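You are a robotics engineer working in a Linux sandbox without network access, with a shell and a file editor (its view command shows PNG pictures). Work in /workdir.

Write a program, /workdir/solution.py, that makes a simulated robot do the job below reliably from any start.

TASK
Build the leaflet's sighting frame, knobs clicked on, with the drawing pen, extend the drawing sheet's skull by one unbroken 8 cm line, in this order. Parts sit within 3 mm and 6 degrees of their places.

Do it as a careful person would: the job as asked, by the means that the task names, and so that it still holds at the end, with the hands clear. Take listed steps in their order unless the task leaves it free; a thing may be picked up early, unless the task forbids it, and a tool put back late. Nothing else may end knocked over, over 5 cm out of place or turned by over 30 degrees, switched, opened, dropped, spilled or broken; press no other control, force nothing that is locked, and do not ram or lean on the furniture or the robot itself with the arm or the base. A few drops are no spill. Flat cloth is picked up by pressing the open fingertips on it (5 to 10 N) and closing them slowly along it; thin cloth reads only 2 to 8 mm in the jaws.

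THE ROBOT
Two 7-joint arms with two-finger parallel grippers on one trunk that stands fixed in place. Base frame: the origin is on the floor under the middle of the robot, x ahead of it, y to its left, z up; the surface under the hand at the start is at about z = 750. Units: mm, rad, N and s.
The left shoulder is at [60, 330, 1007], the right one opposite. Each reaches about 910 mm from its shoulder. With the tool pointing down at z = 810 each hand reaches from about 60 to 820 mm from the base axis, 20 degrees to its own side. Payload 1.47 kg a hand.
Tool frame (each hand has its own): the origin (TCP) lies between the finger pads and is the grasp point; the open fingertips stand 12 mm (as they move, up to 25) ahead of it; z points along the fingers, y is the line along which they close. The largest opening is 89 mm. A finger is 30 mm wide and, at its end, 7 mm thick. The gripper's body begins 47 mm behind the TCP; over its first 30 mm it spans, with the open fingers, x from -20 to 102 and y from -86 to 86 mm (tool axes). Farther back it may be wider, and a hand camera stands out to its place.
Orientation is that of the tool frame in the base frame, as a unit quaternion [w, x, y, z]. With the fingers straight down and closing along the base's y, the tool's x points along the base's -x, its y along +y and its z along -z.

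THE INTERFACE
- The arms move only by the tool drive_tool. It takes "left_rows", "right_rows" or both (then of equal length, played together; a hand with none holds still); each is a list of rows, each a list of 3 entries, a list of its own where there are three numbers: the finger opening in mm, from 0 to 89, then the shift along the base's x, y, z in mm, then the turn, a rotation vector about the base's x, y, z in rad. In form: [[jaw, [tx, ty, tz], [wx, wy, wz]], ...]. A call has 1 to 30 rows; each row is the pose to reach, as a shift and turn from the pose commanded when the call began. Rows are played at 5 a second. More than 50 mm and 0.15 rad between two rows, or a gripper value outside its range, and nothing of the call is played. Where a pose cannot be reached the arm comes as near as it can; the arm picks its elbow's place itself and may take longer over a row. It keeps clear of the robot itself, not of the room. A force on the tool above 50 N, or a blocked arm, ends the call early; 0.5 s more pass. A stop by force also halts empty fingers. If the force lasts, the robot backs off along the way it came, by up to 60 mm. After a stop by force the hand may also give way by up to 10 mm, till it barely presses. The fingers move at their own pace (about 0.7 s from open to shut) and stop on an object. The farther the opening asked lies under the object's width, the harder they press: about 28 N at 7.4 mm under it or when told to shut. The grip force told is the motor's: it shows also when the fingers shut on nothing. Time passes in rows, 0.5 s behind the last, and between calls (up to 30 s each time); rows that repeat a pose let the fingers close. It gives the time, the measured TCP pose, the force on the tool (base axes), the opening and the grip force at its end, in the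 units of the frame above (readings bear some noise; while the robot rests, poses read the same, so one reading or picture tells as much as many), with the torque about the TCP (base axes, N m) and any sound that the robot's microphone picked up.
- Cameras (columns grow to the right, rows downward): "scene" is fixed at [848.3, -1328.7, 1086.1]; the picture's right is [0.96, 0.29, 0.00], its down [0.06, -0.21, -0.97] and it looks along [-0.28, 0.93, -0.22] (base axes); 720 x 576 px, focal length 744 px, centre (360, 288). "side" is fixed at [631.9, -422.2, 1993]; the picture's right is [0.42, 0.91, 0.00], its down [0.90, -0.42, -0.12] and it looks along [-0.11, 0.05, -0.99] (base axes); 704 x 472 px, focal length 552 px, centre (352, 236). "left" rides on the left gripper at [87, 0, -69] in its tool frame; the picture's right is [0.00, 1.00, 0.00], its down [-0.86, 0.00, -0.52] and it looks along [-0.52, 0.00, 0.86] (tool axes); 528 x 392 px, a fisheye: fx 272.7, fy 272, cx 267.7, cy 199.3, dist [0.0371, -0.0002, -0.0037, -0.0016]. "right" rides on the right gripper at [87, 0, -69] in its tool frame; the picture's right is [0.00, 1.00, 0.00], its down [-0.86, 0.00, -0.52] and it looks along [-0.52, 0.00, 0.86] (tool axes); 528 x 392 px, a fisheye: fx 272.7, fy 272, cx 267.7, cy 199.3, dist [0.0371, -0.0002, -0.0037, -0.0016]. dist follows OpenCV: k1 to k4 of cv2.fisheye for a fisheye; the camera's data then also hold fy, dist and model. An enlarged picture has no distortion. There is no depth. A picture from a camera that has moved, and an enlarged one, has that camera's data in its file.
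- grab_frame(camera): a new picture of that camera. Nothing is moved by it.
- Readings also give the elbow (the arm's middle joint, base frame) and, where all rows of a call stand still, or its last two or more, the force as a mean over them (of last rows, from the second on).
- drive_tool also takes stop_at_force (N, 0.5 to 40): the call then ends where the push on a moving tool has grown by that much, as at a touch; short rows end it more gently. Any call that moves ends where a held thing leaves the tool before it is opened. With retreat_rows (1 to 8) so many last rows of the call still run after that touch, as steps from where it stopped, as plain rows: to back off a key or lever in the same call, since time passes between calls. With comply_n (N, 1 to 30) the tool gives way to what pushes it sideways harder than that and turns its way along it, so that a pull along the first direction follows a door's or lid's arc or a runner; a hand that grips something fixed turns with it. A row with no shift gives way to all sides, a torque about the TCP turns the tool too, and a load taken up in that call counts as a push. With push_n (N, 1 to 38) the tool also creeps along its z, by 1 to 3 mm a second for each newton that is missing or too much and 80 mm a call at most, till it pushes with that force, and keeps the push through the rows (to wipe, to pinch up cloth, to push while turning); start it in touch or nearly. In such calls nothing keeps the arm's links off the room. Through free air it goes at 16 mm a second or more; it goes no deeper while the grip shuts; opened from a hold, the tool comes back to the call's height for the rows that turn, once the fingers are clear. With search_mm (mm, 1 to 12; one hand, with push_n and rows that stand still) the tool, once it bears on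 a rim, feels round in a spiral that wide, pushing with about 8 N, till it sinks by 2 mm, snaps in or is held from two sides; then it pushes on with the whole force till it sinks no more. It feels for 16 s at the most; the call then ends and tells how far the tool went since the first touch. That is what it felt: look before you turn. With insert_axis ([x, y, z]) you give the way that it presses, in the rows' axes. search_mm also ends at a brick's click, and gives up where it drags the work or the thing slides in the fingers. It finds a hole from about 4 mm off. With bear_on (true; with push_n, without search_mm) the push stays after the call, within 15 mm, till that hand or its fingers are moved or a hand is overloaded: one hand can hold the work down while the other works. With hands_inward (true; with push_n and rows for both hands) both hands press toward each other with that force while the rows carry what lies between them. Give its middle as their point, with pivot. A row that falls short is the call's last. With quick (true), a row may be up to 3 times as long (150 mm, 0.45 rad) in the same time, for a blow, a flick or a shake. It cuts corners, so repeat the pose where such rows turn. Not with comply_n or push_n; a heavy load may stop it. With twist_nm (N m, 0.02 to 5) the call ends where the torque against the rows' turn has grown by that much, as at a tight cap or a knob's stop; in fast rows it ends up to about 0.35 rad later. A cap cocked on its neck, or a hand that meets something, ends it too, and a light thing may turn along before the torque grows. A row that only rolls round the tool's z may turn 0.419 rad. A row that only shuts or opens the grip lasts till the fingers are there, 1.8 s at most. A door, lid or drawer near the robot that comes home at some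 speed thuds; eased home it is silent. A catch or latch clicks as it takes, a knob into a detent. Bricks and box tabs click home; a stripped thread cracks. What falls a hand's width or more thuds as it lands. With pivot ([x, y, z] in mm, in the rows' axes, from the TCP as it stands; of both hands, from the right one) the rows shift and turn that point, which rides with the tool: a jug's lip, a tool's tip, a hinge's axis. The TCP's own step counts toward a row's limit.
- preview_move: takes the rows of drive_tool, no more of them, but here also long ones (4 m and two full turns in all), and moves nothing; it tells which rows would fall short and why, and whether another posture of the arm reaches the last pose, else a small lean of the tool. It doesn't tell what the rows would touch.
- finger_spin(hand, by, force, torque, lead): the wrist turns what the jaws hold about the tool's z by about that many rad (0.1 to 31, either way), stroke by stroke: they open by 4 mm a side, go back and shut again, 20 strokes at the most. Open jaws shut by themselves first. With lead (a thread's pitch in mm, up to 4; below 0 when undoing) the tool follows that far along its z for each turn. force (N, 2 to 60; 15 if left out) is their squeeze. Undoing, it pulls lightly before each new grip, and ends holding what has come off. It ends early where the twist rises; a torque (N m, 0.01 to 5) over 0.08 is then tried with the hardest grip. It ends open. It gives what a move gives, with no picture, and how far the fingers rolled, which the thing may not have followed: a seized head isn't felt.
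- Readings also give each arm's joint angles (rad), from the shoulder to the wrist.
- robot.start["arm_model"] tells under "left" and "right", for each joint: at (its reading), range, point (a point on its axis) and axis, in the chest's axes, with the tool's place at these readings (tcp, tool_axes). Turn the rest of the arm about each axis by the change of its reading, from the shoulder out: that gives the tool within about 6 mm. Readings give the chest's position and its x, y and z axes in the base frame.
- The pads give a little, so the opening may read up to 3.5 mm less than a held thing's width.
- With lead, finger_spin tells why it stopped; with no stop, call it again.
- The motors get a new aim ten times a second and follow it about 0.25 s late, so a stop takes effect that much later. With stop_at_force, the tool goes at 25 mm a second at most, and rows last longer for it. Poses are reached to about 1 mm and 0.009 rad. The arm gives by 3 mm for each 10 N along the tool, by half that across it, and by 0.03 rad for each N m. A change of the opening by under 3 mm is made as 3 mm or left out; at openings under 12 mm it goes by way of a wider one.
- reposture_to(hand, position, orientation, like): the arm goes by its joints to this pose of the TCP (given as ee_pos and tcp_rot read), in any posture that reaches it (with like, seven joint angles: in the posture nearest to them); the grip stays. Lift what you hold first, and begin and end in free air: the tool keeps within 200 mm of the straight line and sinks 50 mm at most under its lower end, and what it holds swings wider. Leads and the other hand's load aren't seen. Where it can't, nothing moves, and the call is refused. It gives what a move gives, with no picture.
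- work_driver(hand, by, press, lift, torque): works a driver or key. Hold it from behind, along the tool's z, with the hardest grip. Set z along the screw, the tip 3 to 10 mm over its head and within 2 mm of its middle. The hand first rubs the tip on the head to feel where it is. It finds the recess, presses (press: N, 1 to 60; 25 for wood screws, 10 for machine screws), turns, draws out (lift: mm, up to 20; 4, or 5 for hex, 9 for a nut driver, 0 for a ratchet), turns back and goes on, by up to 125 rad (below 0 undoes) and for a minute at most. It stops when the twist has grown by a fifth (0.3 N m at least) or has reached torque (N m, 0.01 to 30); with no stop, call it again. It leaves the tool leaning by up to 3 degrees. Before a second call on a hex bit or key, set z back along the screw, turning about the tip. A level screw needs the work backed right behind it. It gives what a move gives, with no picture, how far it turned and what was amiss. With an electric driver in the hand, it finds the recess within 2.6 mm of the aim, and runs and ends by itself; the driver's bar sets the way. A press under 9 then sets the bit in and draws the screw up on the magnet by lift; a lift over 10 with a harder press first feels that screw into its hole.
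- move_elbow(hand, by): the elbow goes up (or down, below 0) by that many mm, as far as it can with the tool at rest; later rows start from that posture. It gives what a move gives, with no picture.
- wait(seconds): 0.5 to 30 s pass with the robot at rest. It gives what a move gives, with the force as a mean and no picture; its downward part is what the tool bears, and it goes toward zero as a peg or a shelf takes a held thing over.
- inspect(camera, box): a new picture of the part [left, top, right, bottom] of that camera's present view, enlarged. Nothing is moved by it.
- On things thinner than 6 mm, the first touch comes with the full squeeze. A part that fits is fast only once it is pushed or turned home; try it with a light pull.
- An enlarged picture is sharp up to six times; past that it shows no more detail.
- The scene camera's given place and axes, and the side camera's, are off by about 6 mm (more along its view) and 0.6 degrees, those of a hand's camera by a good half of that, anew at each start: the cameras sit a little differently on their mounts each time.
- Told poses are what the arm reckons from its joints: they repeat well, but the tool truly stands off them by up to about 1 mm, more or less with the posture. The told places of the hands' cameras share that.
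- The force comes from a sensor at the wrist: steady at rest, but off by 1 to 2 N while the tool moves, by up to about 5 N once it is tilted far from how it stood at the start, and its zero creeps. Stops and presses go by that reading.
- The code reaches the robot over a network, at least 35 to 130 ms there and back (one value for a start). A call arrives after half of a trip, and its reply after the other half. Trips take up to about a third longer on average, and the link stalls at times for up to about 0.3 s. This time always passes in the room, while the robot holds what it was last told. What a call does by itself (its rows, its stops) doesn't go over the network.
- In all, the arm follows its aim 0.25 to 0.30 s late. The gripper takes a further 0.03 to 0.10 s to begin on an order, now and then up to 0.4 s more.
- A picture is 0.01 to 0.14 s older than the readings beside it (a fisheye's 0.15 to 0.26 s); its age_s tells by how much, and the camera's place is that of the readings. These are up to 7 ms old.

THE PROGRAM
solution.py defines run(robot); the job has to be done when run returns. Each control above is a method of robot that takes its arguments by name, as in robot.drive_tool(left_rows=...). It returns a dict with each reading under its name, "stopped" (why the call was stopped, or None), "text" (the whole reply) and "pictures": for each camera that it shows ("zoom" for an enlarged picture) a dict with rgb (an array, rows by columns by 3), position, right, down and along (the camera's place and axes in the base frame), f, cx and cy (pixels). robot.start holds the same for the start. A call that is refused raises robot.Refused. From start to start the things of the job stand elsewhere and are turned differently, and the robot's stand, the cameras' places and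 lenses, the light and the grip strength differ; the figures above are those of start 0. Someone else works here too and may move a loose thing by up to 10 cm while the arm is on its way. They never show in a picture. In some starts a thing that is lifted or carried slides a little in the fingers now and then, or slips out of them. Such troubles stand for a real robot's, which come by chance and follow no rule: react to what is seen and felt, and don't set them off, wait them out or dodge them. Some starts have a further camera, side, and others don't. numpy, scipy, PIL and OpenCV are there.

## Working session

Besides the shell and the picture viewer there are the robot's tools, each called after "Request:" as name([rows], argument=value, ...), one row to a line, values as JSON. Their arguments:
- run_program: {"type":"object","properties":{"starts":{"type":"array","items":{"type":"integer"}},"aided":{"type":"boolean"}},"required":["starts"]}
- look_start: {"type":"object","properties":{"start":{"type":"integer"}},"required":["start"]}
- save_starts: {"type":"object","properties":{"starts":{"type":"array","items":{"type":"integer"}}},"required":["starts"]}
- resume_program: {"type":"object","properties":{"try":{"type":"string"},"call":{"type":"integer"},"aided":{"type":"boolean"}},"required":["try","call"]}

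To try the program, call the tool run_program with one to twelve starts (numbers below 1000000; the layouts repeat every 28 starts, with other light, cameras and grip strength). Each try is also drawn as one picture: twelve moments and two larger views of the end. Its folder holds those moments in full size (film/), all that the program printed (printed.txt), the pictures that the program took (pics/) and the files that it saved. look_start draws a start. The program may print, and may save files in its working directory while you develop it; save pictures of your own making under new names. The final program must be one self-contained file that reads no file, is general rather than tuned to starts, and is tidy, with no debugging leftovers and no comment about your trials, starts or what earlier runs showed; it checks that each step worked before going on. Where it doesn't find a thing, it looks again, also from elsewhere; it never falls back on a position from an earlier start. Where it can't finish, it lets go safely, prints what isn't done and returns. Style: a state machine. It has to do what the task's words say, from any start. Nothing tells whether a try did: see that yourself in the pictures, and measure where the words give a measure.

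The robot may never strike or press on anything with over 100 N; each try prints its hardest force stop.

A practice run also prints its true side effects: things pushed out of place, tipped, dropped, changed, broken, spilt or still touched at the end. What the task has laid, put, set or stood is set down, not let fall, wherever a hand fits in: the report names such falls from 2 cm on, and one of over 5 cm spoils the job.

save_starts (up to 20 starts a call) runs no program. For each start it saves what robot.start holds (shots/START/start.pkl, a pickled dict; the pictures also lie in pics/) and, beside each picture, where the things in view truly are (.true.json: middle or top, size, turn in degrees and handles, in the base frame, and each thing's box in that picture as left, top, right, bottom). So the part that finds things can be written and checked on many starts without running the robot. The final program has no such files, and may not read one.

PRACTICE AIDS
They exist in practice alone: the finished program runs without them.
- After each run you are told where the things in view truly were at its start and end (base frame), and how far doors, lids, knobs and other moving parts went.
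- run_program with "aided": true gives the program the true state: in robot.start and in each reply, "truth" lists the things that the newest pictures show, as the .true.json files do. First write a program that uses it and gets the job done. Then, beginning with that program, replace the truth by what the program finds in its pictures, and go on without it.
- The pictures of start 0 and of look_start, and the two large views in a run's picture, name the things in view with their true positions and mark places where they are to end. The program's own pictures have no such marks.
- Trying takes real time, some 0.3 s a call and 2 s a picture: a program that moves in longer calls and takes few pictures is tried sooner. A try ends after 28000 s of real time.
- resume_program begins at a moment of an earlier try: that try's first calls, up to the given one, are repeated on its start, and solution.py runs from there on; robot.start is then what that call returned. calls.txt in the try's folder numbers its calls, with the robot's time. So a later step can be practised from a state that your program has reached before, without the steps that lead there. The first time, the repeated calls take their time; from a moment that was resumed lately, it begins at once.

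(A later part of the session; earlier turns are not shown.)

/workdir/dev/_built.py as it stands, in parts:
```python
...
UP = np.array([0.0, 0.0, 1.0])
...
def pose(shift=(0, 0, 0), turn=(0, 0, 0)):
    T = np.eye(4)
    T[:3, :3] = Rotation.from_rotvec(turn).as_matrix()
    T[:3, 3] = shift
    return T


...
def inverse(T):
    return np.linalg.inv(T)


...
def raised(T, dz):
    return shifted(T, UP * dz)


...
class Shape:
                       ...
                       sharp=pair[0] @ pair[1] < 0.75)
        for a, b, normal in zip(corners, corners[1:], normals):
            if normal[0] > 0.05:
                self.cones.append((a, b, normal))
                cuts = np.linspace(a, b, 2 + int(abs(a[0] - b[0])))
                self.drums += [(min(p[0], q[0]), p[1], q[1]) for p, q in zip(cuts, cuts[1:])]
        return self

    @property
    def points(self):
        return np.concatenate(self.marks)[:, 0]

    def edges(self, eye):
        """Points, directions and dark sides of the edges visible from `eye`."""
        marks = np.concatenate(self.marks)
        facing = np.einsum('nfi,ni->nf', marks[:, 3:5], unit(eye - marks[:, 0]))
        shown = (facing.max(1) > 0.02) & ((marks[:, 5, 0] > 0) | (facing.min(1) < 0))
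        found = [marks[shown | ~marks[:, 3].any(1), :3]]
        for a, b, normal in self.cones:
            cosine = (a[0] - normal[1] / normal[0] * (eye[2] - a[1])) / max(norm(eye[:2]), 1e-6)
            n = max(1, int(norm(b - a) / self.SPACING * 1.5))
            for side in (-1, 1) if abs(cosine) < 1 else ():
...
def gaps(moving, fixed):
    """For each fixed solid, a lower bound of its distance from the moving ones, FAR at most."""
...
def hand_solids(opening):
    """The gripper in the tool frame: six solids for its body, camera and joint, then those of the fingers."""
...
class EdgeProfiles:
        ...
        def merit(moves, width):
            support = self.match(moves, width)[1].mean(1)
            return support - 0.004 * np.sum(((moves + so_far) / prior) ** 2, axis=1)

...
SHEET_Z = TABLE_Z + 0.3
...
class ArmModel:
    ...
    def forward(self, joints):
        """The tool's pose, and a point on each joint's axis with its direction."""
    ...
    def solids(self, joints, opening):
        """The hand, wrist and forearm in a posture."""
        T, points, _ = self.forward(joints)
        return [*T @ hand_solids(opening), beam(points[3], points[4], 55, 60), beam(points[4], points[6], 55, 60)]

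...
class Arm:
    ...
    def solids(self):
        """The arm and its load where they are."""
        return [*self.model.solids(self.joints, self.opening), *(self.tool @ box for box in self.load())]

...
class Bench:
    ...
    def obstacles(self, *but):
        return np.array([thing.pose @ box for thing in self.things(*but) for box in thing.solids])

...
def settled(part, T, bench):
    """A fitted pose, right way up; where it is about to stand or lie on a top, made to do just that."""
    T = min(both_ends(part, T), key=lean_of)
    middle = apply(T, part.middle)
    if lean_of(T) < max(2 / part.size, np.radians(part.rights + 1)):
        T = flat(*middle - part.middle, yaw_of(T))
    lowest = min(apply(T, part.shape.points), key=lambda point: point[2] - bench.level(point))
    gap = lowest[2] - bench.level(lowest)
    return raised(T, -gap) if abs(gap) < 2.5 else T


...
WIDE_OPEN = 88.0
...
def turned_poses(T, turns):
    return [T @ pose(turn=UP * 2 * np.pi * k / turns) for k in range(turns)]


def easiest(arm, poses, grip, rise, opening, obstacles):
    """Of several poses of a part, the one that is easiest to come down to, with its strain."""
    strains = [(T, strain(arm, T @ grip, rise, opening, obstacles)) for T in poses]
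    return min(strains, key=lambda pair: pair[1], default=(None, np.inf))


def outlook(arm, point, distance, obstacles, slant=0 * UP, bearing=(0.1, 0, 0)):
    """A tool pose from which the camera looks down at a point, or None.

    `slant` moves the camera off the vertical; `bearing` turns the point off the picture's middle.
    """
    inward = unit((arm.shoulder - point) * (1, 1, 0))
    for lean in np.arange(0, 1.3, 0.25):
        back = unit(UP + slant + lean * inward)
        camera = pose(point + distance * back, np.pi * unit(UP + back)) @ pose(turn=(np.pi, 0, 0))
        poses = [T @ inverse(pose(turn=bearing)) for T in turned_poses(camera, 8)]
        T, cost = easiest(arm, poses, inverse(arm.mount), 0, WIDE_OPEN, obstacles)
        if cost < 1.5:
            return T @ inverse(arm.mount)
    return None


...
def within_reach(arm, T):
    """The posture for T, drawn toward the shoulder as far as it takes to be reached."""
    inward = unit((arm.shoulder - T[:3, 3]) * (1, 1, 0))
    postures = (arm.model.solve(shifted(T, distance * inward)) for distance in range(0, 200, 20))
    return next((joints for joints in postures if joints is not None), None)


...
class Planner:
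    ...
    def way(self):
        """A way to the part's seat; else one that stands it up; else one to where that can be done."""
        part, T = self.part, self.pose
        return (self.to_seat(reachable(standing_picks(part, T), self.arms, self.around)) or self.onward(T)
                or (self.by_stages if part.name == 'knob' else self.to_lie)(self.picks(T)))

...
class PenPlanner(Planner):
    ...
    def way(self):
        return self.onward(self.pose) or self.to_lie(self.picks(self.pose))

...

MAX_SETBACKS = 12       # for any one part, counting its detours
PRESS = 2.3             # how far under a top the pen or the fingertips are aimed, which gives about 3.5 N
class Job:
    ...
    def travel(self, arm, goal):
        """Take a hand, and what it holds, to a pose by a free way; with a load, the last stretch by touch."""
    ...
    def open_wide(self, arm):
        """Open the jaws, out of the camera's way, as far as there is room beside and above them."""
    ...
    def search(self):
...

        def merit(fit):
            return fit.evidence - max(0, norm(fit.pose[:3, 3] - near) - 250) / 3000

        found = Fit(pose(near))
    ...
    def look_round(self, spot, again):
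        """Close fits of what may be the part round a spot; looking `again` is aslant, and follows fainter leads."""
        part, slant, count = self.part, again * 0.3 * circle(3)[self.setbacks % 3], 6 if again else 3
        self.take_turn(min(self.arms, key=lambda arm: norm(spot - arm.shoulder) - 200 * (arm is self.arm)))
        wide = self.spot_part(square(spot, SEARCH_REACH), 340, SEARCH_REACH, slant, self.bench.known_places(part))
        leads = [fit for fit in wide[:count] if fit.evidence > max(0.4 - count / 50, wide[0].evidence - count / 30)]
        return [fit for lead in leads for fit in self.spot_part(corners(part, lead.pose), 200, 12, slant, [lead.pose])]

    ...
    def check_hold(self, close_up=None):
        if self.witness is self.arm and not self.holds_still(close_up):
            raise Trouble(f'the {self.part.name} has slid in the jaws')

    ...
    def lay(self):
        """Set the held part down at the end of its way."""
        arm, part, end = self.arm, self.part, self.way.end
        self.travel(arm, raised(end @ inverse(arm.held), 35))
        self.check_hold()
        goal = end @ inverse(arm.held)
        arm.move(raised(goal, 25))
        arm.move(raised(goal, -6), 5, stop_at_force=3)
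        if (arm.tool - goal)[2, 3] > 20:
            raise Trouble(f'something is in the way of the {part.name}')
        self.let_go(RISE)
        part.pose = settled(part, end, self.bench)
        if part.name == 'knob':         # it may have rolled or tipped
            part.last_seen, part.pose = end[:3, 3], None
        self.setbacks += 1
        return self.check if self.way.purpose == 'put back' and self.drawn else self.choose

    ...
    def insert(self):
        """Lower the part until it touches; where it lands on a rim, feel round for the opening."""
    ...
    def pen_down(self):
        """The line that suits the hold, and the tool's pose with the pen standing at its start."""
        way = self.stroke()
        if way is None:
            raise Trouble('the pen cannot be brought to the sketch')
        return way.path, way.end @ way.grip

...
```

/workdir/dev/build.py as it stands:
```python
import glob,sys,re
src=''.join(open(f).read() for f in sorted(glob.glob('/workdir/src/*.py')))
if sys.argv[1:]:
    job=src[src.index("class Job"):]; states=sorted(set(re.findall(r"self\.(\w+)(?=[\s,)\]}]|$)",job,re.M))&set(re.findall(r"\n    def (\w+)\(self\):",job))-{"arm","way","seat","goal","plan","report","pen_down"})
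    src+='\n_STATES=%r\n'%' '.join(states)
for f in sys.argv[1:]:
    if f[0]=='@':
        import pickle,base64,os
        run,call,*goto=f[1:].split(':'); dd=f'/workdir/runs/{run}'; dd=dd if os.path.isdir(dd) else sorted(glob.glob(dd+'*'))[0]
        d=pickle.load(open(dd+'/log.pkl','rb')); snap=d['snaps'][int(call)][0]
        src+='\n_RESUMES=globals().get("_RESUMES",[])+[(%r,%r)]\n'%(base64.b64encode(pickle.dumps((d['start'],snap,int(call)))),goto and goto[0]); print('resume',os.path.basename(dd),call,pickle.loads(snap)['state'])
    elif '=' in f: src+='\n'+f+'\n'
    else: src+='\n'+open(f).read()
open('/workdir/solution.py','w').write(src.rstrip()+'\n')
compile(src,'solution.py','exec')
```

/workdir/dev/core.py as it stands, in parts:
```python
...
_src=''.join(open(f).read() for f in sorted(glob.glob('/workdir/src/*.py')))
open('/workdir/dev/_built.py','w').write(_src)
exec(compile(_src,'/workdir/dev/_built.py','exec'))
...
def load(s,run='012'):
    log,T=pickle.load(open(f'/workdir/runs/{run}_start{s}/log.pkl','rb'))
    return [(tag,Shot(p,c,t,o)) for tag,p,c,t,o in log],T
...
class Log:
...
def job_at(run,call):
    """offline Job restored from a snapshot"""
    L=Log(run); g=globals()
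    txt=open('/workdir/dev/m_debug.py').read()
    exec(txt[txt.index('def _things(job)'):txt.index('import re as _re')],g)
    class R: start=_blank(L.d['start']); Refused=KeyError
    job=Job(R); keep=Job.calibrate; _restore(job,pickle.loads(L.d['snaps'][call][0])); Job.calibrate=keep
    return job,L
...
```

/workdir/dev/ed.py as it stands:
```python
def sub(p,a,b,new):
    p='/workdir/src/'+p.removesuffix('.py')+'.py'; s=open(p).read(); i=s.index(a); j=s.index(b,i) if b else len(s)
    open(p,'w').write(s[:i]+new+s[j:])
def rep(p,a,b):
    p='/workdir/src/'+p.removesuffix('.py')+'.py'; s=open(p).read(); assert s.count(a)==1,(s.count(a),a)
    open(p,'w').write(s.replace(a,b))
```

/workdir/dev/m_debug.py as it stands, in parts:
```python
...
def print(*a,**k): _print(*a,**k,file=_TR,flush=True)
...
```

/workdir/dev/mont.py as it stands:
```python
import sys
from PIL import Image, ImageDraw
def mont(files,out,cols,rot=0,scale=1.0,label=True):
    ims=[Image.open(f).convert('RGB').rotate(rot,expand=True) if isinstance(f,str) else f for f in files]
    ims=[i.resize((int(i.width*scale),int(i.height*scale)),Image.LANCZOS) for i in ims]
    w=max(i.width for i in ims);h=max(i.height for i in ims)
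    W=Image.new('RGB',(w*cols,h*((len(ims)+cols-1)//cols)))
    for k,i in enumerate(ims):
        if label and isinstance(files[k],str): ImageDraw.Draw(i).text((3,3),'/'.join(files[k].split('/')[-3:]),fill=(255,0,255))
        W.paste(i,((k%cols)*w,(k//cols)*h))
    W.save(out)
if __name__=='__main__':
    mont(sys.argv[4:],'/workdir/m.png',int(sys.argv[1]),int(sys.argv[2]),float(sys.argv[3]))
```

```bash
cd /workdir && export OMP_NUM_THREADS=1 OPENBLAS_NUM_THREADS=1 && cat > /tmp/e.py <<'EOF'
import sys,re,glob; sys.path.insert(0,'/workdir/dev')
from ed import *
rep('h_plan','''        poses = [T @ inverse(pose(turn=bearing)) for T in turned_poses(camera, 8)]
        T, cost = easiest(arm, poses, inverse(arm.mount), 0, WIDE_OPEN, obstacles)
        if cost < 1.5:
            return T @ inverse(arm.mount)
''','''        poses = [T @ inverse(arm.mount @ pose(turn=bearing)) for T in turned_poses(camera, 8)]
        roomy = [T for T in poses if gaps(T @ hand_solids(arm.opening), obstacles).min() > 10]
        T, cost = easiest(arm, roomy, np.eye(4), 0, WIDE_OPEN, obstacles)
        if cost < 1.5:
            return T
''')
rep('j_job','''- 200 * (arm is self.arm)))
''','''- 200 * (arm is self.arm)))
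        self.open_wide(self.arm)
''')
rep('j_job','''            return fit.evidence - max(0,''','''            return fit.evidence + 0.08 * part.is_knob - max(0,''')
rep('j_job','''        def merit(fit):
''','''        def merit(fit):
            """Far finds are less likely; a knob's rounded edges never show as clearly as those of other parts."""
''')
rep('j_job','MAX_SETBACKS = 12 ','MAX_SETBACKS = 20 ')
rep('j_job','''        """Set the held part down at the end of its way."""
        arm, part, end = self.arm, self.part, self.way.end
        self.travel(arm, raised(end @ inverse(arm.held), 35))
        self.check_hold()
''','''        """Set the held part down at the end of its way.  A knob may roll or tip there, so it is looked for anew."""
        arm, part, end = self.arm, self.part, self.way.end
        self.travel(arm, raised(end @ inverse(arm.held), 35))
        if not part.is_knob:
            self.check_hold()
''')
rep('j_job','''        part.pose = settled(part, end, self.bench)
        if part.name == 'knob':         # it may have rolled or tipped
            part.last_seen, part.pose = end[:3, 3], None
''','''        part.last_seen, part.pose = end[:3, 3], None if part.is_knob else settled(part, end, self.bench)
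''')
rep('g_bench','''if abs(gap) < 2.5 else T''','''if abs(gap) < (8 if part.is_knob else 2.5) else T''')
rep('d_parts','''    @property
    def height(self):''','''    @property
    def is_knob(self):
        return self.name == 'knob'

    @property
    def height(self):''')
for f in glob.glob('/workdir/src/[g-j]*.py'):
    s=open(f).read(); s=re.sub(r"((?:self\.)?part)\.name == 'knob'",r'\1.is_knob',s); s=re.sub(r"((?:self\.)?part)\.name != 'knob'",r'not \1.is_knob',s)
    open(f,'w').write(s.replace('* (self.part.is_knob)','* self.part.is_knob'))
EOF
python /tmp/e.py; grep -n "is_knob\|'knob'" src/*.py | cut -c1-150; awk 'length>120{print FILENAME": "FNR}' src/*.py
cat > /tmp/o.py <<'EOF'
exec(open('/workdir/dev/core.py').read())
# side looks and sheet views at logged states: still found?
for d in sorted(glob.glob('/workdir/runs/047*'))[int(sys.argv[1])::2]:
    run=os.path.basename(d); L=Log(run); st={c:pickle.loads(sn[0])['state'] for c,sn in L.d['snaps'].items()}
    c=[c for c in st if st[c]=='poise']
    if not c: continue
    job,_=job_at(run,c[0]); (arm,other),part=job.arms,job.part; out=[]
    for side in (1,-1):
        g=outlook(arm,np.r_[job.home[:2,3],SHEET_Z],270,job.bench.obstacles(),bearing=(0.15,0.4*side,0)); out.append(g is not None and round(gaps(g@hand_solids(arm.opening),job.bench.obstacles()).min()))
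    q=within_reach(arm,raised(job.pen_down()[1],200)); T=arm.model.forward(q)[0]
    centre,closing=T[:3,3]-(15+part.size/2)*UP,T[:3,1].copy(); closing*=np.sign(closing@(other.shoulder-centre))
    obs=np.array([*job.bench.obstacles(),*arm.model.solids(q,arm.opening),*(T@b for b in arm.load())])
    g=outlook(other,centre,190+part.size,obs,3*closing); print(run,out,g is not None and round(gaps(g@hand_solids(other.opening),obs).min()),end=' | ')
EOF
(python /tmp/o.py 0 > /tmp/k0.txt 2>&1 &); python /tmp/o.py 1; sleep 5; cat /tmp/k0.txt
```

```text
src/d_parts.py:154:    def is_knob(self):
src/d_parts.py:155:        return self.name == 'knob'
src/d_parts.py:220:    knobs = [Part('knob', knob_shape(), [upright(10, 10, 20)], colour=BRASS, width=20, grips=knob_grips(), turns=ROUND,
src/g_bench.py:75:                   for x in range(16, 140, 8) if part.is_knob]
src/g_bench.py:220:    if distinct and part.is_knob and reach < SEARCH_REACH:
src/g_bench.py:233:    return raised(T, -gap) if abs(gap) < (8 if part.is_knob else 2.5) else T
src/h_plan.py:241:        return [*islice(spots, 4), *[apply(self.bench.board.pose, BARE_BOARD)] * self.part.is_knob]
src/h_plan.py:255:                or (self.by_stages if part.is_knob else self.to_lie)(self.picks(T)))
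src/h_plan.py:351:        if part.is_knob:
src/j_job.py:191:            return fit.evidence + 0.08 * part.is_knob - max(0, norm(fit.pose[:3, 3] - near) - 250) / 3000
src/j_job.py:224:        if part.is_knob and norm(apply(part.pose, part.middle) - apply(bench.seat(part), 13 * UP)) < 4:
src/j_job.py:327:                          SLID_DOWN if part.is_knob else IN_THE_JAWS, arm.tool)
src/j_job.py:349:        if not part.is_knob:
src/j_job.py:357:        part.last_seen, part.pose = end[:3, 3], None if part.is_knob else settled(part, end, self.bench)
src/j_job.py:467:            if short < (7.5 if part.is_knob else 3.5):
src/j_job.py:477:        return self.press if self.part.is_knob else self.check
src/j_job.py:654:        self.witness = self.arms[1] if not self.part.is_knob and self.look_from_the_side() else None
047_start101 [60, 60] 60 | 047_start87 [60, 60] False | 047_start91 [60, 60] False | 047_start95 [60, 60] 60 | 047_start97 [60, 60] 59 | 047_start99 [60, 60] 60 | 047_start100 [60, 60] 60 | 047_start86 [60, 60] 60 | 047_start90 [60, 60] 47 | 047_start94 [60, 60] 60 | 047_start96 [60, 60] 60 | 047_start98 [60, 60] 59 | 
```

```bash
cd /workdir && export OMP_NUM_THREADS=1 OPENBLAS_NUM_THREADS=1; grep -c 'TROUBLE the pen cannot be seen' runs/04[4-9]*/trace.txt | grep -v ':0'; grep -l 'cannot be seen' runs/048*/printed.txt; grep -A60 'TROUBLE the pen cannot be seen' runs/047_start87/trace.txt | grep -E '== |!!|examined' | cut -c1-140 | head -14
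```

```text
runs/044_start59/trace.txt:1
runs/045_start77/trace.txt:1
runs/046_start84/trace.txt:1
runs/047_start87/trace.txt:1
runs/047_start91/trace.txt:1
runs/048_start105/printed.txt
runs/048_start115/printed.txt
  !! TROUBLE the pen cannot be seen from the side
  == recover drawing pen @386
  == examine drawing pen @387
      examined#80 s=0.75 v=1.2 tone=1.00 moved=[0.0 -0.1 -0.8] swing=0.1 at=[411.1 -66.5 1099.2] tilt=89.1 3s true [419.0, -67.0, 1100.0] ti
  == survey drawing pen @402
  == resume drawing pen @411
  == go_on drawing pen @411
  == use drawing pen @411
  == read_sketch drawing pen @420
  == poise drawing pen @430
  == draw drawing pen @434
  == check_line drawing pen @444
  == go_on drawing pen @454
  == use drawing pen @454
```

```bash
cd /workdir && export OMP_NUM_THREADS=1 OPENBLAS_NUM_THREADS=1; cat dev/h_try.py; python dev/build.py dev/m_debug.py dev/h_drop.py dev/h_try.py "_PDROP={'*':0.15,5:0.25,6:0.25,7:.25,8:.25,9:.25}" "_SALT=7" && python -c "
import solution; print('ok')"; python -m pyflakes solution.py 2>/dev/null | head; cp -r src old/src_055
```

```text
def _hook(job):
    _seed(job); todo={i for i in range(11) if _RNG[0].uniform()<_PDROP.get(i,_PDROP['*'])}; print('will drop',todo)
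    def want(job):
        i=job.bench.parts.index(job.part)
        if i in todo and job._st.startswith(('carry','read_sk')):
            todo.discard(i); return True
    _WANT[0]=want
    align0=Job.align
    def align(self):
        _DROP[0]=None
        return align0(self)
    align.__name__='align'; Job.align=align
ok
```

Request:
run_program(starts=[127,128,129,130,131,132,133,134,135,136], aided=true)

```text
start 127: the program ran to its end; ended at 3183 s after 1284 calls; force stops 0; side effects: none; picture: runs/055_start127/film.png
truly, at the start (base frame, mm): frame base middle [449.0, -226.0, 761.0], turned -80.0 degrees; grooved post middle [500.0, 38.0, 836.0], turned -88.0 degrees; grooved post middle [503.0, -37.0, 836.0], turned -88.0 degrees; bottom rail middle [361.0, 178.0, 778.0], turned -88.0 degrees; grid pane middle [494.0, 177.0, 806.0], turned -88.0 degrees; top rail middle [426.0, 170.0, 780.0], turned -88.0 degrees; sight rod middle [436.0, 20.0, 790.0], turned -88.0 degrees; sight sleeve middle [438.0, -45.0, 788.0], turned -88.0 degrees; peep sight middle [344.0, 68.0, 792.0], turned -88.0 degrees; post knob middle [361.0, 8.0, 778.0], turned -88.0 degrees; post knob middle [363.0, -52.0, 778.0], turned -88.0 degrees; drawing pen middle [747.0, -25.0, 756.0], turned -173.0 degrees; drawing sheet middle [750.0, -154.0, 750.0], its own corners [[602.0, 51.0, 750.0], [600.0, -360.0, 758.0], [898.0, -360.0, 754.0], [898.0, 60.0, 754.0]], 100% lying open; frame board middle [419.0, 90.0, 764.0], turned -88.0 degrees; frame leaflet middle [423.0, -586.0, 883.0], turned -95.0 degrees; pen cap middle [740.0, 34.0, 758.0], turned -173.0 degrees
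truly, at the end (base frame, mm): frame base middle [451.0, -225.0, 761.0], turned -79.0 degrees; grooved post middle [514.0, -294.0, 836.0], turned -79.0 degrees; grooved post middle [484.0, -137.0, 836.0], turned 101.0 degrees; bottom rail middle [499.0, -215.0, 782.0], turned -79.0 degrees; grid pane middle [499.0, -216.0, 844.0], turned 101.0 degrees; top rail middle [499.0, -216.0, 902.0], turned -79.0 degrees; sight rod middle [401.0, -234.0, 790.0], turned -34.0 degrees; sight sleeve middle [401.0, -234.0, 792.0], turned -34.0 degrees; peep sight middle [401.0, -234.0, 836.0], turned -79.0 degrees; post knob middle [484.0, -137.0, 917.0], turned -79.0 degrees; post knob middle [514.0, -294.0, 917.0], turned 143.0 degrees; drawing pen middle [747.0, -24.0, 756.0], turned -174.0 degrees; drawing sheet middle [751.0, -154.0, 750.0], its own corners [[607.0, 52.0, 750.0], [598.0, -358.0, 758.0], [897.0, -363.0, 754.0], [903.0, 57.0, 754.0]], 100% lying open; frame leaflet middle [423.0, -586.0, 883.0], turned -95.0 degrees
SUMMARY seated 11 calls 1284 MB 331 events ['108:the grid pane slipped out of the fingers', '259:the grid pane stops 4 mm short of its seat', '310:the grid pane is not in its place', '578:the grid pane has slid in the jaws', '613:the grid pane has slid in the jaws', '658:the grid pane stops 76 mm short of its seat', '708:the grid pane stops 99 mm short of its seat', '757:the grid pane stops 66 mm short of its seat', '834:the top rail slipped out of the fingers', 'drop', '941:the knob slipped out of the fingers']

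start 128: the program ran to its end; ended at 700 s after 433 calls; force stops 0; side effects: none; picture: runs/055_start128/film.png
truly, at the start (base frame, mm): frame base middle [443.0, -290.0, 761.0], turned 6.0 degrees; grooved post middle [470.0, 57.0, 836.0], turned -90.0 degrees; grooved post middle [471.0, -18.0, 836.0], turned -90.0 degrees; bottom rail middle [335.0, 201.0, 778.0], turned -90.0 degrees; grid pane middle [468.0, 197.0, 806.0], turned -90.0 degrees; top rail middle [400.0, 191.0, 780.0], turned -90.0 degrees; sight rod middle [406.0, 41.0, 790.0], turned -90.0 degrees; sight sleeve middle [279.0, -142.0, 770.0], turned -175.0 degrees; peep sight middle [315.0, 91.0, 792.0], turned -90.0 degrees; post knob middle [331.0, 31.0, 778.0], turned -90.0 degrees; post knob middle [326.0, -135.0, 760.0], turned -112.0 degrees; drawing pen middle [742.0, -10.0, 756.0], turned -177.0 degrees; drawing sheet middle [750.0, -154.0, 750.0], its own corners [[602.0, 51.0, 750.0], [600.0, -360.0, 758.0], [898.0, -360.0, 754.0], [898.0, 60.0, 754.0]], 100% lying open; frame board middle [390.0, 111.0, 764.0], turned -90.0 degrees; frame leaflet middle [422.0, -616.0, 883.0], turned -91.0 degrees
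truly, at the end (base frame, mm): frame base middle [443.0, -290.0, 761.0], turned 6.0 degrees; grooved post middle [518.0, -234.0, 836.0], turned -174.0 degrees; grooved post middle [358.0, -250.0, 836.0], turned 6.0 degrees; bottom rail middle [439.0, -242.0, 782.0], turned -174.0 degrees; grid pane middle [437.0, -242.0, 844.0], turned -174.0 degrees; top rail middle [439.0, -242.0, 902.0], turned -175.0 degrees; sight rod middle [448.0, -341.0, 790.0], turned -84.0 degrees; sight sleeve middle [448.0, -341.0, 792.0], turned 168.0 degrees; peep sight middle [448.0, -341.0, 836.0], turned -175.0 degrees; post knob middle [358.0, -250.0, 917.0], turned 141.0 degrees; post knob middle [518.0, -234.0, 917.0], turned -106.0 degrees; drawing pen middle [740.0, -11.0, 756.0], turned -177.0 degrees; drawing sheet middle [746.0, -154.0, 750.0], its own corners [[600.0, 51.0, 750.0], [596.0, -359.0, 758.0], [894.0, -361.0, 754.0], [896.0, 59.0, 754.0]], 100% lying open; frame leaflet middle [422.0, -616.0, 883.0], turned -91.0 degrees
SUMMARY seated 11 calls 433 MB 295 events ['116:the grid pane has slid in the jaws']

start 129: the program ran to its end; ended at 820 s after 488 calls; force stops 0; side effects: none; picture: runs/055_start129/film.png
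truly, at the start (base frame, mm): frame base middle [397.0, -297.0, 761.0], turned -82.0 degrees; grooved post middle [500.0, -10.0, 836.0], turned -91.0 degrees; grooved post middle [498.0, -85.0, 836.0], turned -91.0 degrees; bottom rail middle [369.0, 138.0, 778.0], turned -91.0 degrees; grid pane middle [502.0, 130.0, 806.0], turned -91.0 degrees; top rail middle [433.0, 127.0, 780.0], turned -91.0 degrees; sight rod middle [435.0, -23.0, 790.0], turned -91.0 degrees; sight sleeve middle [433.0, -88.0, 788.0], turned -91.0 degrees; peep sight middle [346.0, 29.0, 792.0], turned -91.0 degrees; post knob middle [360.0, -32.0, 778.0], turned -91.0 degrees; post knob middle [358.0, -92.0, 778.0], turned -91.0 degrees; drawing pen middle [747.0, -75.0, 756.0], turned -173.0 degrees; drawing sheet middle [750.0, -204.0, 750.0], its own corners [[602.0, 1.0, 750.0], [600.0, -410.0, 758.0], [898.0, -410.0, 754.0], [898.0, 10.0, 754.0]], 100% lying open; frame board middle [421.0, 47.0, 764.0], turned -91.0 degrees; pen cap middle [740.0, -16.0, 758.0], turned -173.0 degrees; brown wrapping paper middle [724.0, 253.0, 752.0], its own corners [[603.0, 365.0, 750.0], [658.0, 141.0, 752.0], [850.0, 129.0, 753.0], [790.0, 434.0, 756.0]], 100% lying open
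truly, at the end (base frame, mm): frame base middle [397.0, -297.0, 761.0], turned -82.0 degrees; grooved post middle [455.0, -369.0, 836.0], turned -82.0 degrees; grooved post middle [434.0, -211.0, 836.0], turned 98.0 degrees; bottom rail middle [444.0, -289.0, 782.0], turned -82.0 degrees; grid pane middle [444.0, -290.0, 844.0], turned -82.0 degrees; top rail middle [444.0, -290.0, 902.0], turned -82.0 degrees; sight rod middle [345.0, -304.0, 790.0], turned -38.0 degrees; sight sleeve middle [345.0, -303.0, 792.0], turned -38.0 degrees; peep sight middle [345.0, -303.0, 836.0], turned -82.0 degrees; post knob middle [434.0, -211.0, 917.0], turned -82.0 degrees; post knob middle [455.0, -369.0, 917.0], turned -5.0 degrees; drawing pen middle [744.0, -73.0, 756.0], turned -173.0 degrees; drawing sheet middle [747.0, -204.0, 750.0], its own corners [[597.0, -1.0, 750.0], [601.0, -412.0, 758.0], [899.0, -408.0, 754.0], [893.0, 12.0, 754.0]], 100% lying open; frame leaflet middle [433.0, -663.0, 883.0], turned -90.0 degrees
SUMMARY seated 11 calls 488 MB 295 events ['drop', '84:the bottom rail slipped out of the fingers', 'drop', '234:the knob slipped out of the fingers']

start 130: the program ran to its end; ended at 1324 s after 716 calls; force stops 0; side effects: none; picture: runs/055_start130/film.png
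truly, at the start (base frame, mm): frame base middle [429.0, -227.0, 761.0], turned -175.0 degrees; grooved post middle [442.0, 76.0, 836.0], turned -102.0 degrees; grooved post middle [427.0, 3.0, 836.0], turned -102.0 degrees; bottom rail middle [339.0, 246.0, 778.0], turned -102.0 degrees; grid pane middle [469.0, 214.0, 806.0], turned -102.0 degrees; top rail middle [401.0, 223.0, 780.0], turned -102.0 degrees; sight rod middle [375.0, 75.0, 790.0], turned -102.0 degrees; sight sleeve middle [298.0, -196.0, 770.0], turned 173.0 degrees; peep sight middle [297.0, 142.0, 792.0], turned -102.0 degrees; post knob middle [300.0, 81.0, 778.0], turned -102.0 degrees; post knob middle [288.0, 22.0, 778.0], turned -102.0 degrees; drawing pen middle [695.0, 49.0, 756.0], turned -179.0 degrees; drawing sheet middle [700.0, -104.0, 750.0], its own corners [[552.0, 101.0, 750.0], [550.0, -310.0, 758.0], [848.0, -310.0, 754.0], [848.0, 110.0, 754.0]], 100% lying open; frame board middle [375.0, 147.0, 764.0], turned -102.0 degrees; graphite pencil middle [666.0, -373.0, 754.0], turned -2.0 degrees; pen cap middle [694.0, 108.0, 758.0], turned -179.0 degrees
truly, at the end (base frame, mm): frame base middle [429.0, -227.0, 761.0], turned -175.0 degrees; grooved post middle [352.0, -281.0, 836.0], turned 4.0 degrees; grooved post middle [513.0, -269.0, 836.0], turned -176.0 degrees; bottom rail middle [433.0, -275.0, 782.0], turned -175.0 degrees; grid pane middle [432.0, -275.0, 844.0], turned -176.0 degrees; top rail middle [432.0, -275.0, 902.0], turned -175.0 degrees; sight rod middle [425.0, -175.0, 790.0], turned -108.0 degrees; sight sleeve middle [425.0, -175.0, 792.0], turned 179.0 degrees; peep sight middle [425.0, -175.0, 836.0], turned -176.0 degrees; post knob middle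 [513.0, -269.0, 917.0], turned -175.0 degrees; post knob middle [352.0, -281.0, 917.0], turned -175.0 degrees; drawing pen middle [696.0, 51.0, 756.0], turned -3.0 degrees; drawing sheet middle [698.0, -102.0, 750.0], its own corners [[553.0, 104.0, 750.0], [546.0, -307.0, 758.0], [845.0, -310.0, 754.0], [849.0, 110.0, 754.0]], 100% lying open; frame leaflet middle [364.0, -570.0, 883.0], turned -92.0 degrees
SUMMARY seated 11 calls 716 MB 307 events ['drop', '87:the bottom rail slipped out of the fingers', 'drop', '214:the grid pane slipped out of the fingers', 'drop', '482:the peep sight slipped out of the fingers', 'drop', '580:the drawing pen slipped out of the fingers']

start 131: the program ran to its end; ended at 1617 s after 901 calls; force stops 0; side effects: none; picture: runs/055_start131/film.png
truly, at the start (base frame, mm): frame base middle [419.0, -177.0, 761.0], turned -78.0 degrees; grooved post middle [450.0, 121.0, 836.0], turned -98.0 degrees; grooved post middle [439.0, 47.0, 836.0], turned -98.0 degrees; bottom rail middle [337.0, 284.0, 778.0], turned -98.0 degrees; grid pane middle [468.0, 260.0, 806.0], turned -98.0 degrees; top rail middle [400.0, 265.0, 780.0], turned -98.0 degrees; sight rod middle [383.0, 115.0, 790.0], turned -98.0 degrees; sight sleeve middle [246.0, -93.0, 770.0], turned -156.0 degrees; peep sight middle [301.0, 178.0, 792.0], turned -98.0 degrees; post knob middle [308.0, 116.0, 778.0], turned -98.0 degrees; post knob middle [325.0, -82.0, 760.0], turned -97.0 degrees; drawing pen middle [697.0, 25.0, 756.0], turned -173.0 degrees; drawing sheet middle [700.0, -104.0, 750.0], its own corners [[552.0, 101.0, 750.0], [550.0, -310.0, 758.0], [848.0, -310.0, 754.0], [848.0, 110.0, 754.0]], 100% lying open; frame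 board middle [378.0, 187.0, 764.0], turned -98.0 degrees; pen cap middle [690.0, 84.0, 758.0], turned -173.0 degrees; brown wrapping paper middle [674.0, 353.0, 752.0], its own corners [[553.0, 465.0, 750.0], [608.0, 241.0, 752.0], [800.0, 229.0, 753.0], [740.0, 534.0, 756.0]], 100% lying open
truly, at the end (base frame, mm): frame base middle [419.0, -177.0, 761.0], turned -78.0 degrees; grooved post middle [483.0, -245.0, 836.0], turned -78.0 degrees; grooved post middle [450.0, -88.0, 836.0], turned -78.0 degrees; bottom rail middle [466.0, -167.0, 782.0], turned -78.0 degrees; grid pane middle [467.0, -168.0, 844.0], turned 102.0 degrees; top rail middle [466.0, -167.0, 902.0], turned 102.0 degrees; sight rod middle [368.0, -188.0, 790.0], turned -146.0 degrees; sight sleeve middle [368.0, -188.0, 792.0], turned -122.0 degrees; peep sight middle [369.0, -188.0, 836.0], turned -78.0 degrees; post knob middle [450.0, -88.0, 917.0], turned 58.0 degrees; post knob middle [483.0, -245.0, 917.0], turned 29.0 degrees; drawing pen middle [696.0, 26.0, 756.0], turned -173.0 degrees; drawing sheet middle [700.0, -104.0, 750.0], its own corners [[542.0, 92.0, 750.0], [563.0, -318.0, 758.0], [861.0, -302.0, 754.0], [836.0, 117.0, 754.0]], 100% lying open; frame leaflet middle [345.0, -560.0, 883.0], turned -91.0 degrees
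SUMMARY seated 11 calls 901 MB 300 events ['drop', '79:the bottom rail slipped out of the fingers', '156:the bottom rail has slid in the jaws', 'drop', '318:the knob slipped out of the fingers', '408:the knob has slid in the jaws', '594:the peep sight slipped out of the fingers', 'drop', '657:the peep sight slipped out of the fingers', '715:the peep sight has slid in the jaws']

start 132: the program ran to its end; ended at 1138 s after 608 calls; force stops 0; side effects: sf knob1 is still touched; picture: runs/055_start132/film.png
truly, at the start (base frame, mm): frame base middle [424.0, -238.0, 761.0], turned 11.0 degrees; grooved post middle [436.0, 23.0, 836.0], turned -85.0 degrees; grooved post middle [442.0, -51.0, 836.0], turned -85.0 degrees; bottom rail middle [288.0, 156.0, 778.0], turned -85.0 degrees; grid pane middle [421.0, 163.0, 806.0], turned -85.0 degrees; top rail middle [354.0, 152.0, 780.0], turned -85.0 degrees; sight rod middle [372.0, 3.0, 790.0], turned -85.0 degrees; sight sleeve middle [378.0, -62.0, 788.0], turned -85.0 degrees; peep sight middle [278.0, 45.0, 792.0], turned -85.0 degrees; post knob middle [298.0, -14.0, 778.0], turned -85.0 degrees; post knob middle [241.0, -149.0, 760.0], turned 120.0 degrees; drawing pen middle [697.0, -25.0, 756.0], turned -173.0 degrees; drawing sheet middle [700.0, -154.0, 750.0], its own corners [[552.0, 51.0, 750.0], [550.0, -360.0, 758.0], [848.0, -360.0, 754.0], [848.0, 60.0, 754.0]], 100% lying open; frame board middle [351.0, 71.0, 764.0], turned -85.0 degrees; pen cap middle [690.0, 34.0, 758.0], turned -173.0 degrees; brown wrapping paper middle [674.0, 303.0, 752.0], its own corners [[553.0, 415.0, 750.0], [608.0, 191.0, 752.0], [800.0, 179.0, 753.0], [740.0, 484.0, 756.0]], 100%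 lying open
truly, at the end (base frame, mm): frame base middle [424.0, -238.0, 761.0], turned 11.0 degrees; grooved post middle [493.0, -175.0, 836.0], turned -169.0 degrees; grooved post middle [336.0, -207.0, 836.0], turned 11.0 degrees; bottom rail middle [414.0, -191.0, 782.0], turned -169.0 degrees; grid pane middle [414.0, -191.0, 844.0], turned -169.0 degrees; top rail middle [415.0, -191.0, 902.0], turned -169.0 degrees; sight rod middle [372.0, 3.0, 790.0], turned -85.0 degrees; sight sleeve middle [378.0, -62.0, 788.0], turned -85.0 degrees; peep sight middle [278.0, 45.0, 792.0], turned -85.0 degrees; post knob middle [336.0, -207.0, 917.0], turned 147.0 degrees; post knob middle [89.0, -67.0, 749.0], turned 90.0 degrees; drawing pen middle [697.0, -25.0, 756.0], turned -173.0 degrees; drawing sheet middle [700.0, -154.0, 750.0], its own corners [[552.0, 51.0, 750.0], [550.0, -360.0, 758.0], [848.0, -360.0, 754.0], [848.0, 60.0, 754.0]], 100% lying open; frame leaflet middle [363.0, -642.0, 883.0], turned -90.0 degrees
SUMMARY seated 6 calls 608 MB 302 events ['drop', '113:the grid pane slipped out of the fingers', '261:the top rail is not where it was', 'drop', '370:the knob slipped out of the fingers']

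start 133: the program ran to its end; ended at 3711 s after 1386 calls; force stops 1, the hardest at 50 N; side effects: none; picture: runs/055_start133/film.png
truly, at the start (base frame, mm): frame base middle [355.0, -258.0, 761.0], turned -54.0 degrees; grooved post middle [453.0, 38.0, 836.0], turned -80.0 degrees; grooved post middle [466.0, -36.0, 836.0], turned -80.0 degrees; bottom rail middle [296.0, 158.0, 778.0], turned -80.0 degrees; grid pane middle [428.0, 176.0, 806.0], turned -80.0 degrees; top rail middle [362.0, 159.0, 780.0], turned -80.0 degrees; sight rod middle [392.0, 12.0, 790.0], turned -80.0 degrees; sight sleeve middle [403.0, -52.0, 788.0], turned -80.0 degrees; peep sight middle [295.0, 47.0, 792.0], turned -80.0 degrees; post knob middle [320.0, -10.0, 778.0], turned -80.0 degrees; post knob middle [330.0, -69.0, 778.0], turned -80.0 degrees; drawing pen middle [693.0, -71.0, 756.0], turned -178.0 degrees; drawing sheet middle [700.0, -204.0, 750.0], its own corners [[552.0, 1.0, 750.0], [550.0, -410.0, 758.0], [848.0, -410.0, 754.0], [848.0, 10.0, 754.0]], 100% lying open; frame board middle [365.0, 79.0, 764.0], turned -80.0 degrees; brown wrapping paper middle [674.0, 253.0, 752.0], its own corners [[553.0, 365.0, 750.0], [608.0, 141.0, 752.0], [800.0, 129.0, 753.0], [740.0, 434.0, 756.0]], 100% lying open; graphite pencil middle [666.0, -473.0, 754.0], turned -2.0 degrees
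truly, at the end (base frame, mm): frame base middle [355.0, -259.0, 761.0], turned -55.0 degrees; grooved post middle [587.0, -271.0, 759.0], turned -47.0 degrees; grooved post middle [437.0, -135.0, 777.0], turned 35.0 degrees; bottom rail middle [434.0, -208.0, 757.0], turned -48.0 degrees; grid pane middle [536.0, -201.0, 752.0], turned -47.0 degrees; top rail middle [362.0, 159.0, 780.0], turned -80.0 degrees; sight rod middle [392.0, 12.0, 790.0], turned -80.0 degrees; sight sleeve middle [403.0, -52.0, 788.0], turned -80.0 degrees; peep sight middle [295.0, 46.0, 792.0], turned -80.0 degrees; post knob middle [320.0, -10.0, 778.0], turned -80.0 degrees; post knob middle [330.0, -69.0, 778.0], turned -80.0 degrees; drawing pen middle [690.0, -70.0, 756.0], turned -176.0 degrees; drawing sheet middle [702.0, -202.0, 750.0], its own corners [[546.0, -4.0, 750.0], [562.0, -414.0, 757.0], [860.0, -401.0, 754.0], [841.0, 18.0, 754.0]], 100% lying open; frame leaflet middle [356.0, -698.0, 883.0], turned -88.0 degrees
SUMMARY seated 3 calls 1386 MB 344 events ['64:the post slipped out of the fingers', '174:the grid pane stops 4 mm short of its seat', '216:the grid pane is not in its place', '412:the grid pane is not in its place', '529:the grid pane does not come up', '634:the grid pane does not come up', '702:the grid pane does not come up', '767:the grid pane does not come up', '855:the fingers missed the grid pane', '928:the fingers missed the grid pane', '1057:the grid pane does not come up', '1130:the grid pane does not come up', '1196:the grid pane does not come up', '1301:the right arm was stopped on its way', '1370:the grid pane does not come up']

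start 134: the program ran to its end; ended at 1143 s after 363 calls; force stops 0; side effects: none; picture: runs/055_start134/film.png
truly, at the start (base frame, mm): frame base middle [351.0, -230.0, 761.0], turned 157.0 degrees; grooved post middle [467.0, 70.0, 836.0], turned -79.0 degrees; grooved post middle [482.0, -3.0, 836.0], turned -79.0 degrees; bottom rail middle [306.0, 186.0, 778.0], turned -79.0 degrees; grid pane middle [437.0, 207.0, 806.0], turned -79.0 degrees; top rail middle [371.0, 189.0, 780.0], turned -79.0 degrees; sight rod middle [406.0, 43.0, 790.0], turned -79.0 degrees; sight sleeve middle [419.0, -21.0, 788.0], turned -79.0 degrees; peep sight middle [308.0, 74.0, 792.0], turned -79.0 degrees; post knob middle [335.0, 18.0, 778.0], turned -79.0 degrees; post knob middle [347.0, -41.0, 778.0], turned -79.0 degrees; drawing pen middle [697.0, -25.0, 756.0], turned -173.0 degrees; drawing sheet middle [700.0, -154.0, 750.0], its own corners [[552.0, 51.0, 750.0], [550.0, -360.0, 758.0], [848.0, -360.0, 754.0], [848.0, 60.0, 754.0]], 100% lying open; frame board middle [377.0, 108.0, 764.0], turned -79.0 degrees
truly, at the end (base frame, mm): frame base middle [351.0, -230.0, 761.0], turned 157.0 degrees; grooved post middle [258.0, -243.0, 836.0], turned 157.0 degrees; grooved post middle [405.0, -307.0, 836.0], turned -24.0 degrees; bottom rail middle [331.0, -275.0, 782.0], turned -23.0 degrees; grid pane middle [461.0, -43.0, 775.0], turned -89.0 degrees; top rail middle [371.0, 189.0, 780.0], turned -79.0 degrees; sight rod middle [404.0, 42.0, 791.0], turned -79.0 degrees; sight sleeve middle [395.0, 3.0, 777.0], turned -131.0 degrees; peep sight middle [308.0, 74.0, 792.0], turned -79.0 degrees; post knob middle [335.0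, 18.0, 778.0], turned -79.0 degrees; post knob middle [347.0, -41.0, 778.0], turned -79.0 degrees; drawing pen middle [697.0, -25.0, 756.0], turned -173.0 degrees; drawing sheet middle [700.0, -154.0, 750.0], its own corners [[552.0, 51.0, 750.0], [550.0, -360.0, 758.0], [848.0, -360.0, 754.0], [848.0, 60.0, 754.0]], 100% lying open; frame leaflet middle [376.0, -629.0, 883.0], turned -86.0 degrees
SUMMARY seated 3 calls 363 MB 333 events ['drop', '118:the grid pane slipped out of the fingers']

start 135: the program ran to its end; ended at 1119 s after 623 calls; force stops 0; side effects: none; picture: runs/055_start135/film.png
truly, at the start (base frame, mm): frame base middle [365.0, -233.0, 761.0], turned -86.0 degrees; grooved post middle [435.0, 64.0, 836.0], turned -91.0 degrees; grooved post middle [434.0, -11.0, 836.0], turned -91.0 degrees; bottom rail middle [301.0, 211.0, 778.0], turned -91.0 degrees; grid pane middle [434.0, 205.0, 806.0], turned -91.0 degrees; top rail middle [366.0, 200.0, 780.0], turned -91.0 degrees; sight rod middle [370.0, 50.0, 790.0], turned -91.0 degrees; sight sleeve middle [369.0, -15.0, 788.0], turned -91.0 degrees; peep sight middle [280.0, 101.0, 792.0], turned -91.0 degrees; post knob middle [295.0, 41.0, 778.0], turned -91.0 degrees; post knob middle [294.0, -19.0, 778.0], turned -91.0 degrees; drawing pen middle [697.0, -25.0, 756.0], turned -173.0 degrees; drawing sheet middle [700.0, -154.0, 750.0], its own corners [[552.0, 51.0, 750.0], [550.0, -360.0, 758.0], [848.0, -360.0, 754.0], [848.0, 60.0, 754.0]], 100% lying open; frame board middle [355.0, 120.0, 764.0], turned -91.0 degrees
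truly, at the end (base frame, mm): frame base middle [365.0, -233.0, 761.0], turned -86.0 degrees; grooved post middle [419.0, -310.0, 836.0], turned 94.0 degrees; grooved post middle [407.0, -150.0, 836.0], turned -86.0 degrees; bottom rail middle [413.0, -229.0, 782.0], turned -86.0 degrees; grid pane middle [413.0, -230.0, 844.0], turned -86.0 degrees; top rail middle [413.0, -230.0, 902.0], turned -86.0 degrees; sight rod middle [313.0, -237.0, 790.0], turned -86.0 degrees; sight sleeve middle [313.0, -237.0, 792.0], turned -85.0 degrees; peep sight middle [313.0, -238.0, 836.0], turned 94.0 degrees; post knob middle [407.0, -150.0, 917.0], turned -86.0 degrees; post knob middle [419.0, -310.0, 917.0], turned -167.0 degrees; drawing pen middle [697.0, -24.0, 756.0], turned -174.0 degrees; drawing sheet middle [702.0, -154.0, 750.0], its own corners [[561.0, 55.0, 750.0], [546.0, -356.0, 758.0], [844.0, -365.0, 754.0], [857.0, 55.0, 754.0]], 100% lying open; frame leaflet middle [360.0, -610.0, 883.0], turned -94.0 degrees
SUMMARY seated 11 calls 623 MB 328 events ['43:the right arm was stopped on its way', '46:the post slipped out of the fingers', 'drop', '354:the sight sleeve slipped out of the fingers', '442:the peep sight slipped out of the fingers', '501:the peep sight has slid in the jaws']

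start 136: the program ran to its end; ended at 1125 s after 625 calls; force stops 0; side effects: none; picture: runs/055_start136/film.png
truly, at the start (base frame, mm): frame base middle [442.0, -188.0, 761.0], turned -87.0 degrees; grooved post middle [528.0, 81.0, 836.0], turned -92.0 degrees; grooved post middle [524.0, 6.0, 836.0], turned -92.0 degrees; bottom rail middle [399.0, 231.0, 778.0], turned -92.0 degrees; grid pane middle [531.0, 221.0, 806.0], turned -92.0 degrees; top rail middle [463.0, 219.0, 780.0], turned -92.0 degrees; sight rod middle [462.0, 69.0, 790.0], turned -92.0 degrees; sight sleeve middle [307.0, -221.0, 770.0], turned -68.0 degrees; peep sight middle [374.0, 122.0, 792.0], turned -92.0 degrees; post knob middle [387.0, 62.0, 778.0], turned -92.0 degrees; post knob middle [384.0, 2.0, 778.0], turned -92.0 degrees; drawing pen middle [745.0, -24.0, 756.0], turned -179.0 degrees; drawing sheet middle [750.0, -154.0, 750.0], its own corners [[602.0, 51.0, 750.0], [600.0, -360.0, 758.0], [898.0, -360.0, 754.0], [898.0, 60.0, 754.0]], 100% lying open; frame board middle [450.0, 139.0, 764.0], turned -92.0 degrees; frame leaflet middle [417.0, -564.0, 883.0], turned -92.0 degrees; pen cap middle [744.0, 35.0, 758.0], turned -179.0 degrees
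truly, at the end (base frame, mm): frame base middle [442.0, -188.0, 761.0], turned -87.0 degrees; grooved post middle [494.0, -267.0, 836.0], turned 93.0 degrees; grooved post middle [487.0, -106.0, 836.0], turned 93.0 degrees; bottom rail middle [490.0, -187.0, 782.0], turned 93.0 degrees; grid pane middle [491.0, -187.0, 844.0], turned 93.0 degrees; top rail middle [490.0, -186.0, 902.0], turned -87.0 degrees; sight rod middle [390.0, -191.0, 790.0], turned 118.0 degrees; sight sleeve middle [390.0, -191.0, 792.0], turned -88.0 degrees; peep sight middle [390.0, -191.0, 836.0], turned 93.0 degrees; post knob middle [487.0, -106.0, 917.0], turned -87.0 degrees; post knob middle [494.0, -267.0, 917.0], turned 92.0 degrees; drawing pen middle [747.0, -24.0, 756.0], turned -179.0 degrees; drawing sheet middle [750.0, -154.0, 750.0], its own corners [[601.0, 49.0, 750.0], [603.0, -361.0, 758.0], [901.0, -359.0, 754.0], [897.0, 61.0, 754.0]], 100% lying open; frame leaflet middle [417.0, -564.0, 883.0], turned -92.0 degrees
SUMMARY seated 11 calls 625 MB 342 events ['drop', '64:the post slipped out of the fingers', 'drop', '367:the sight rod slipped out of the fingers']
```

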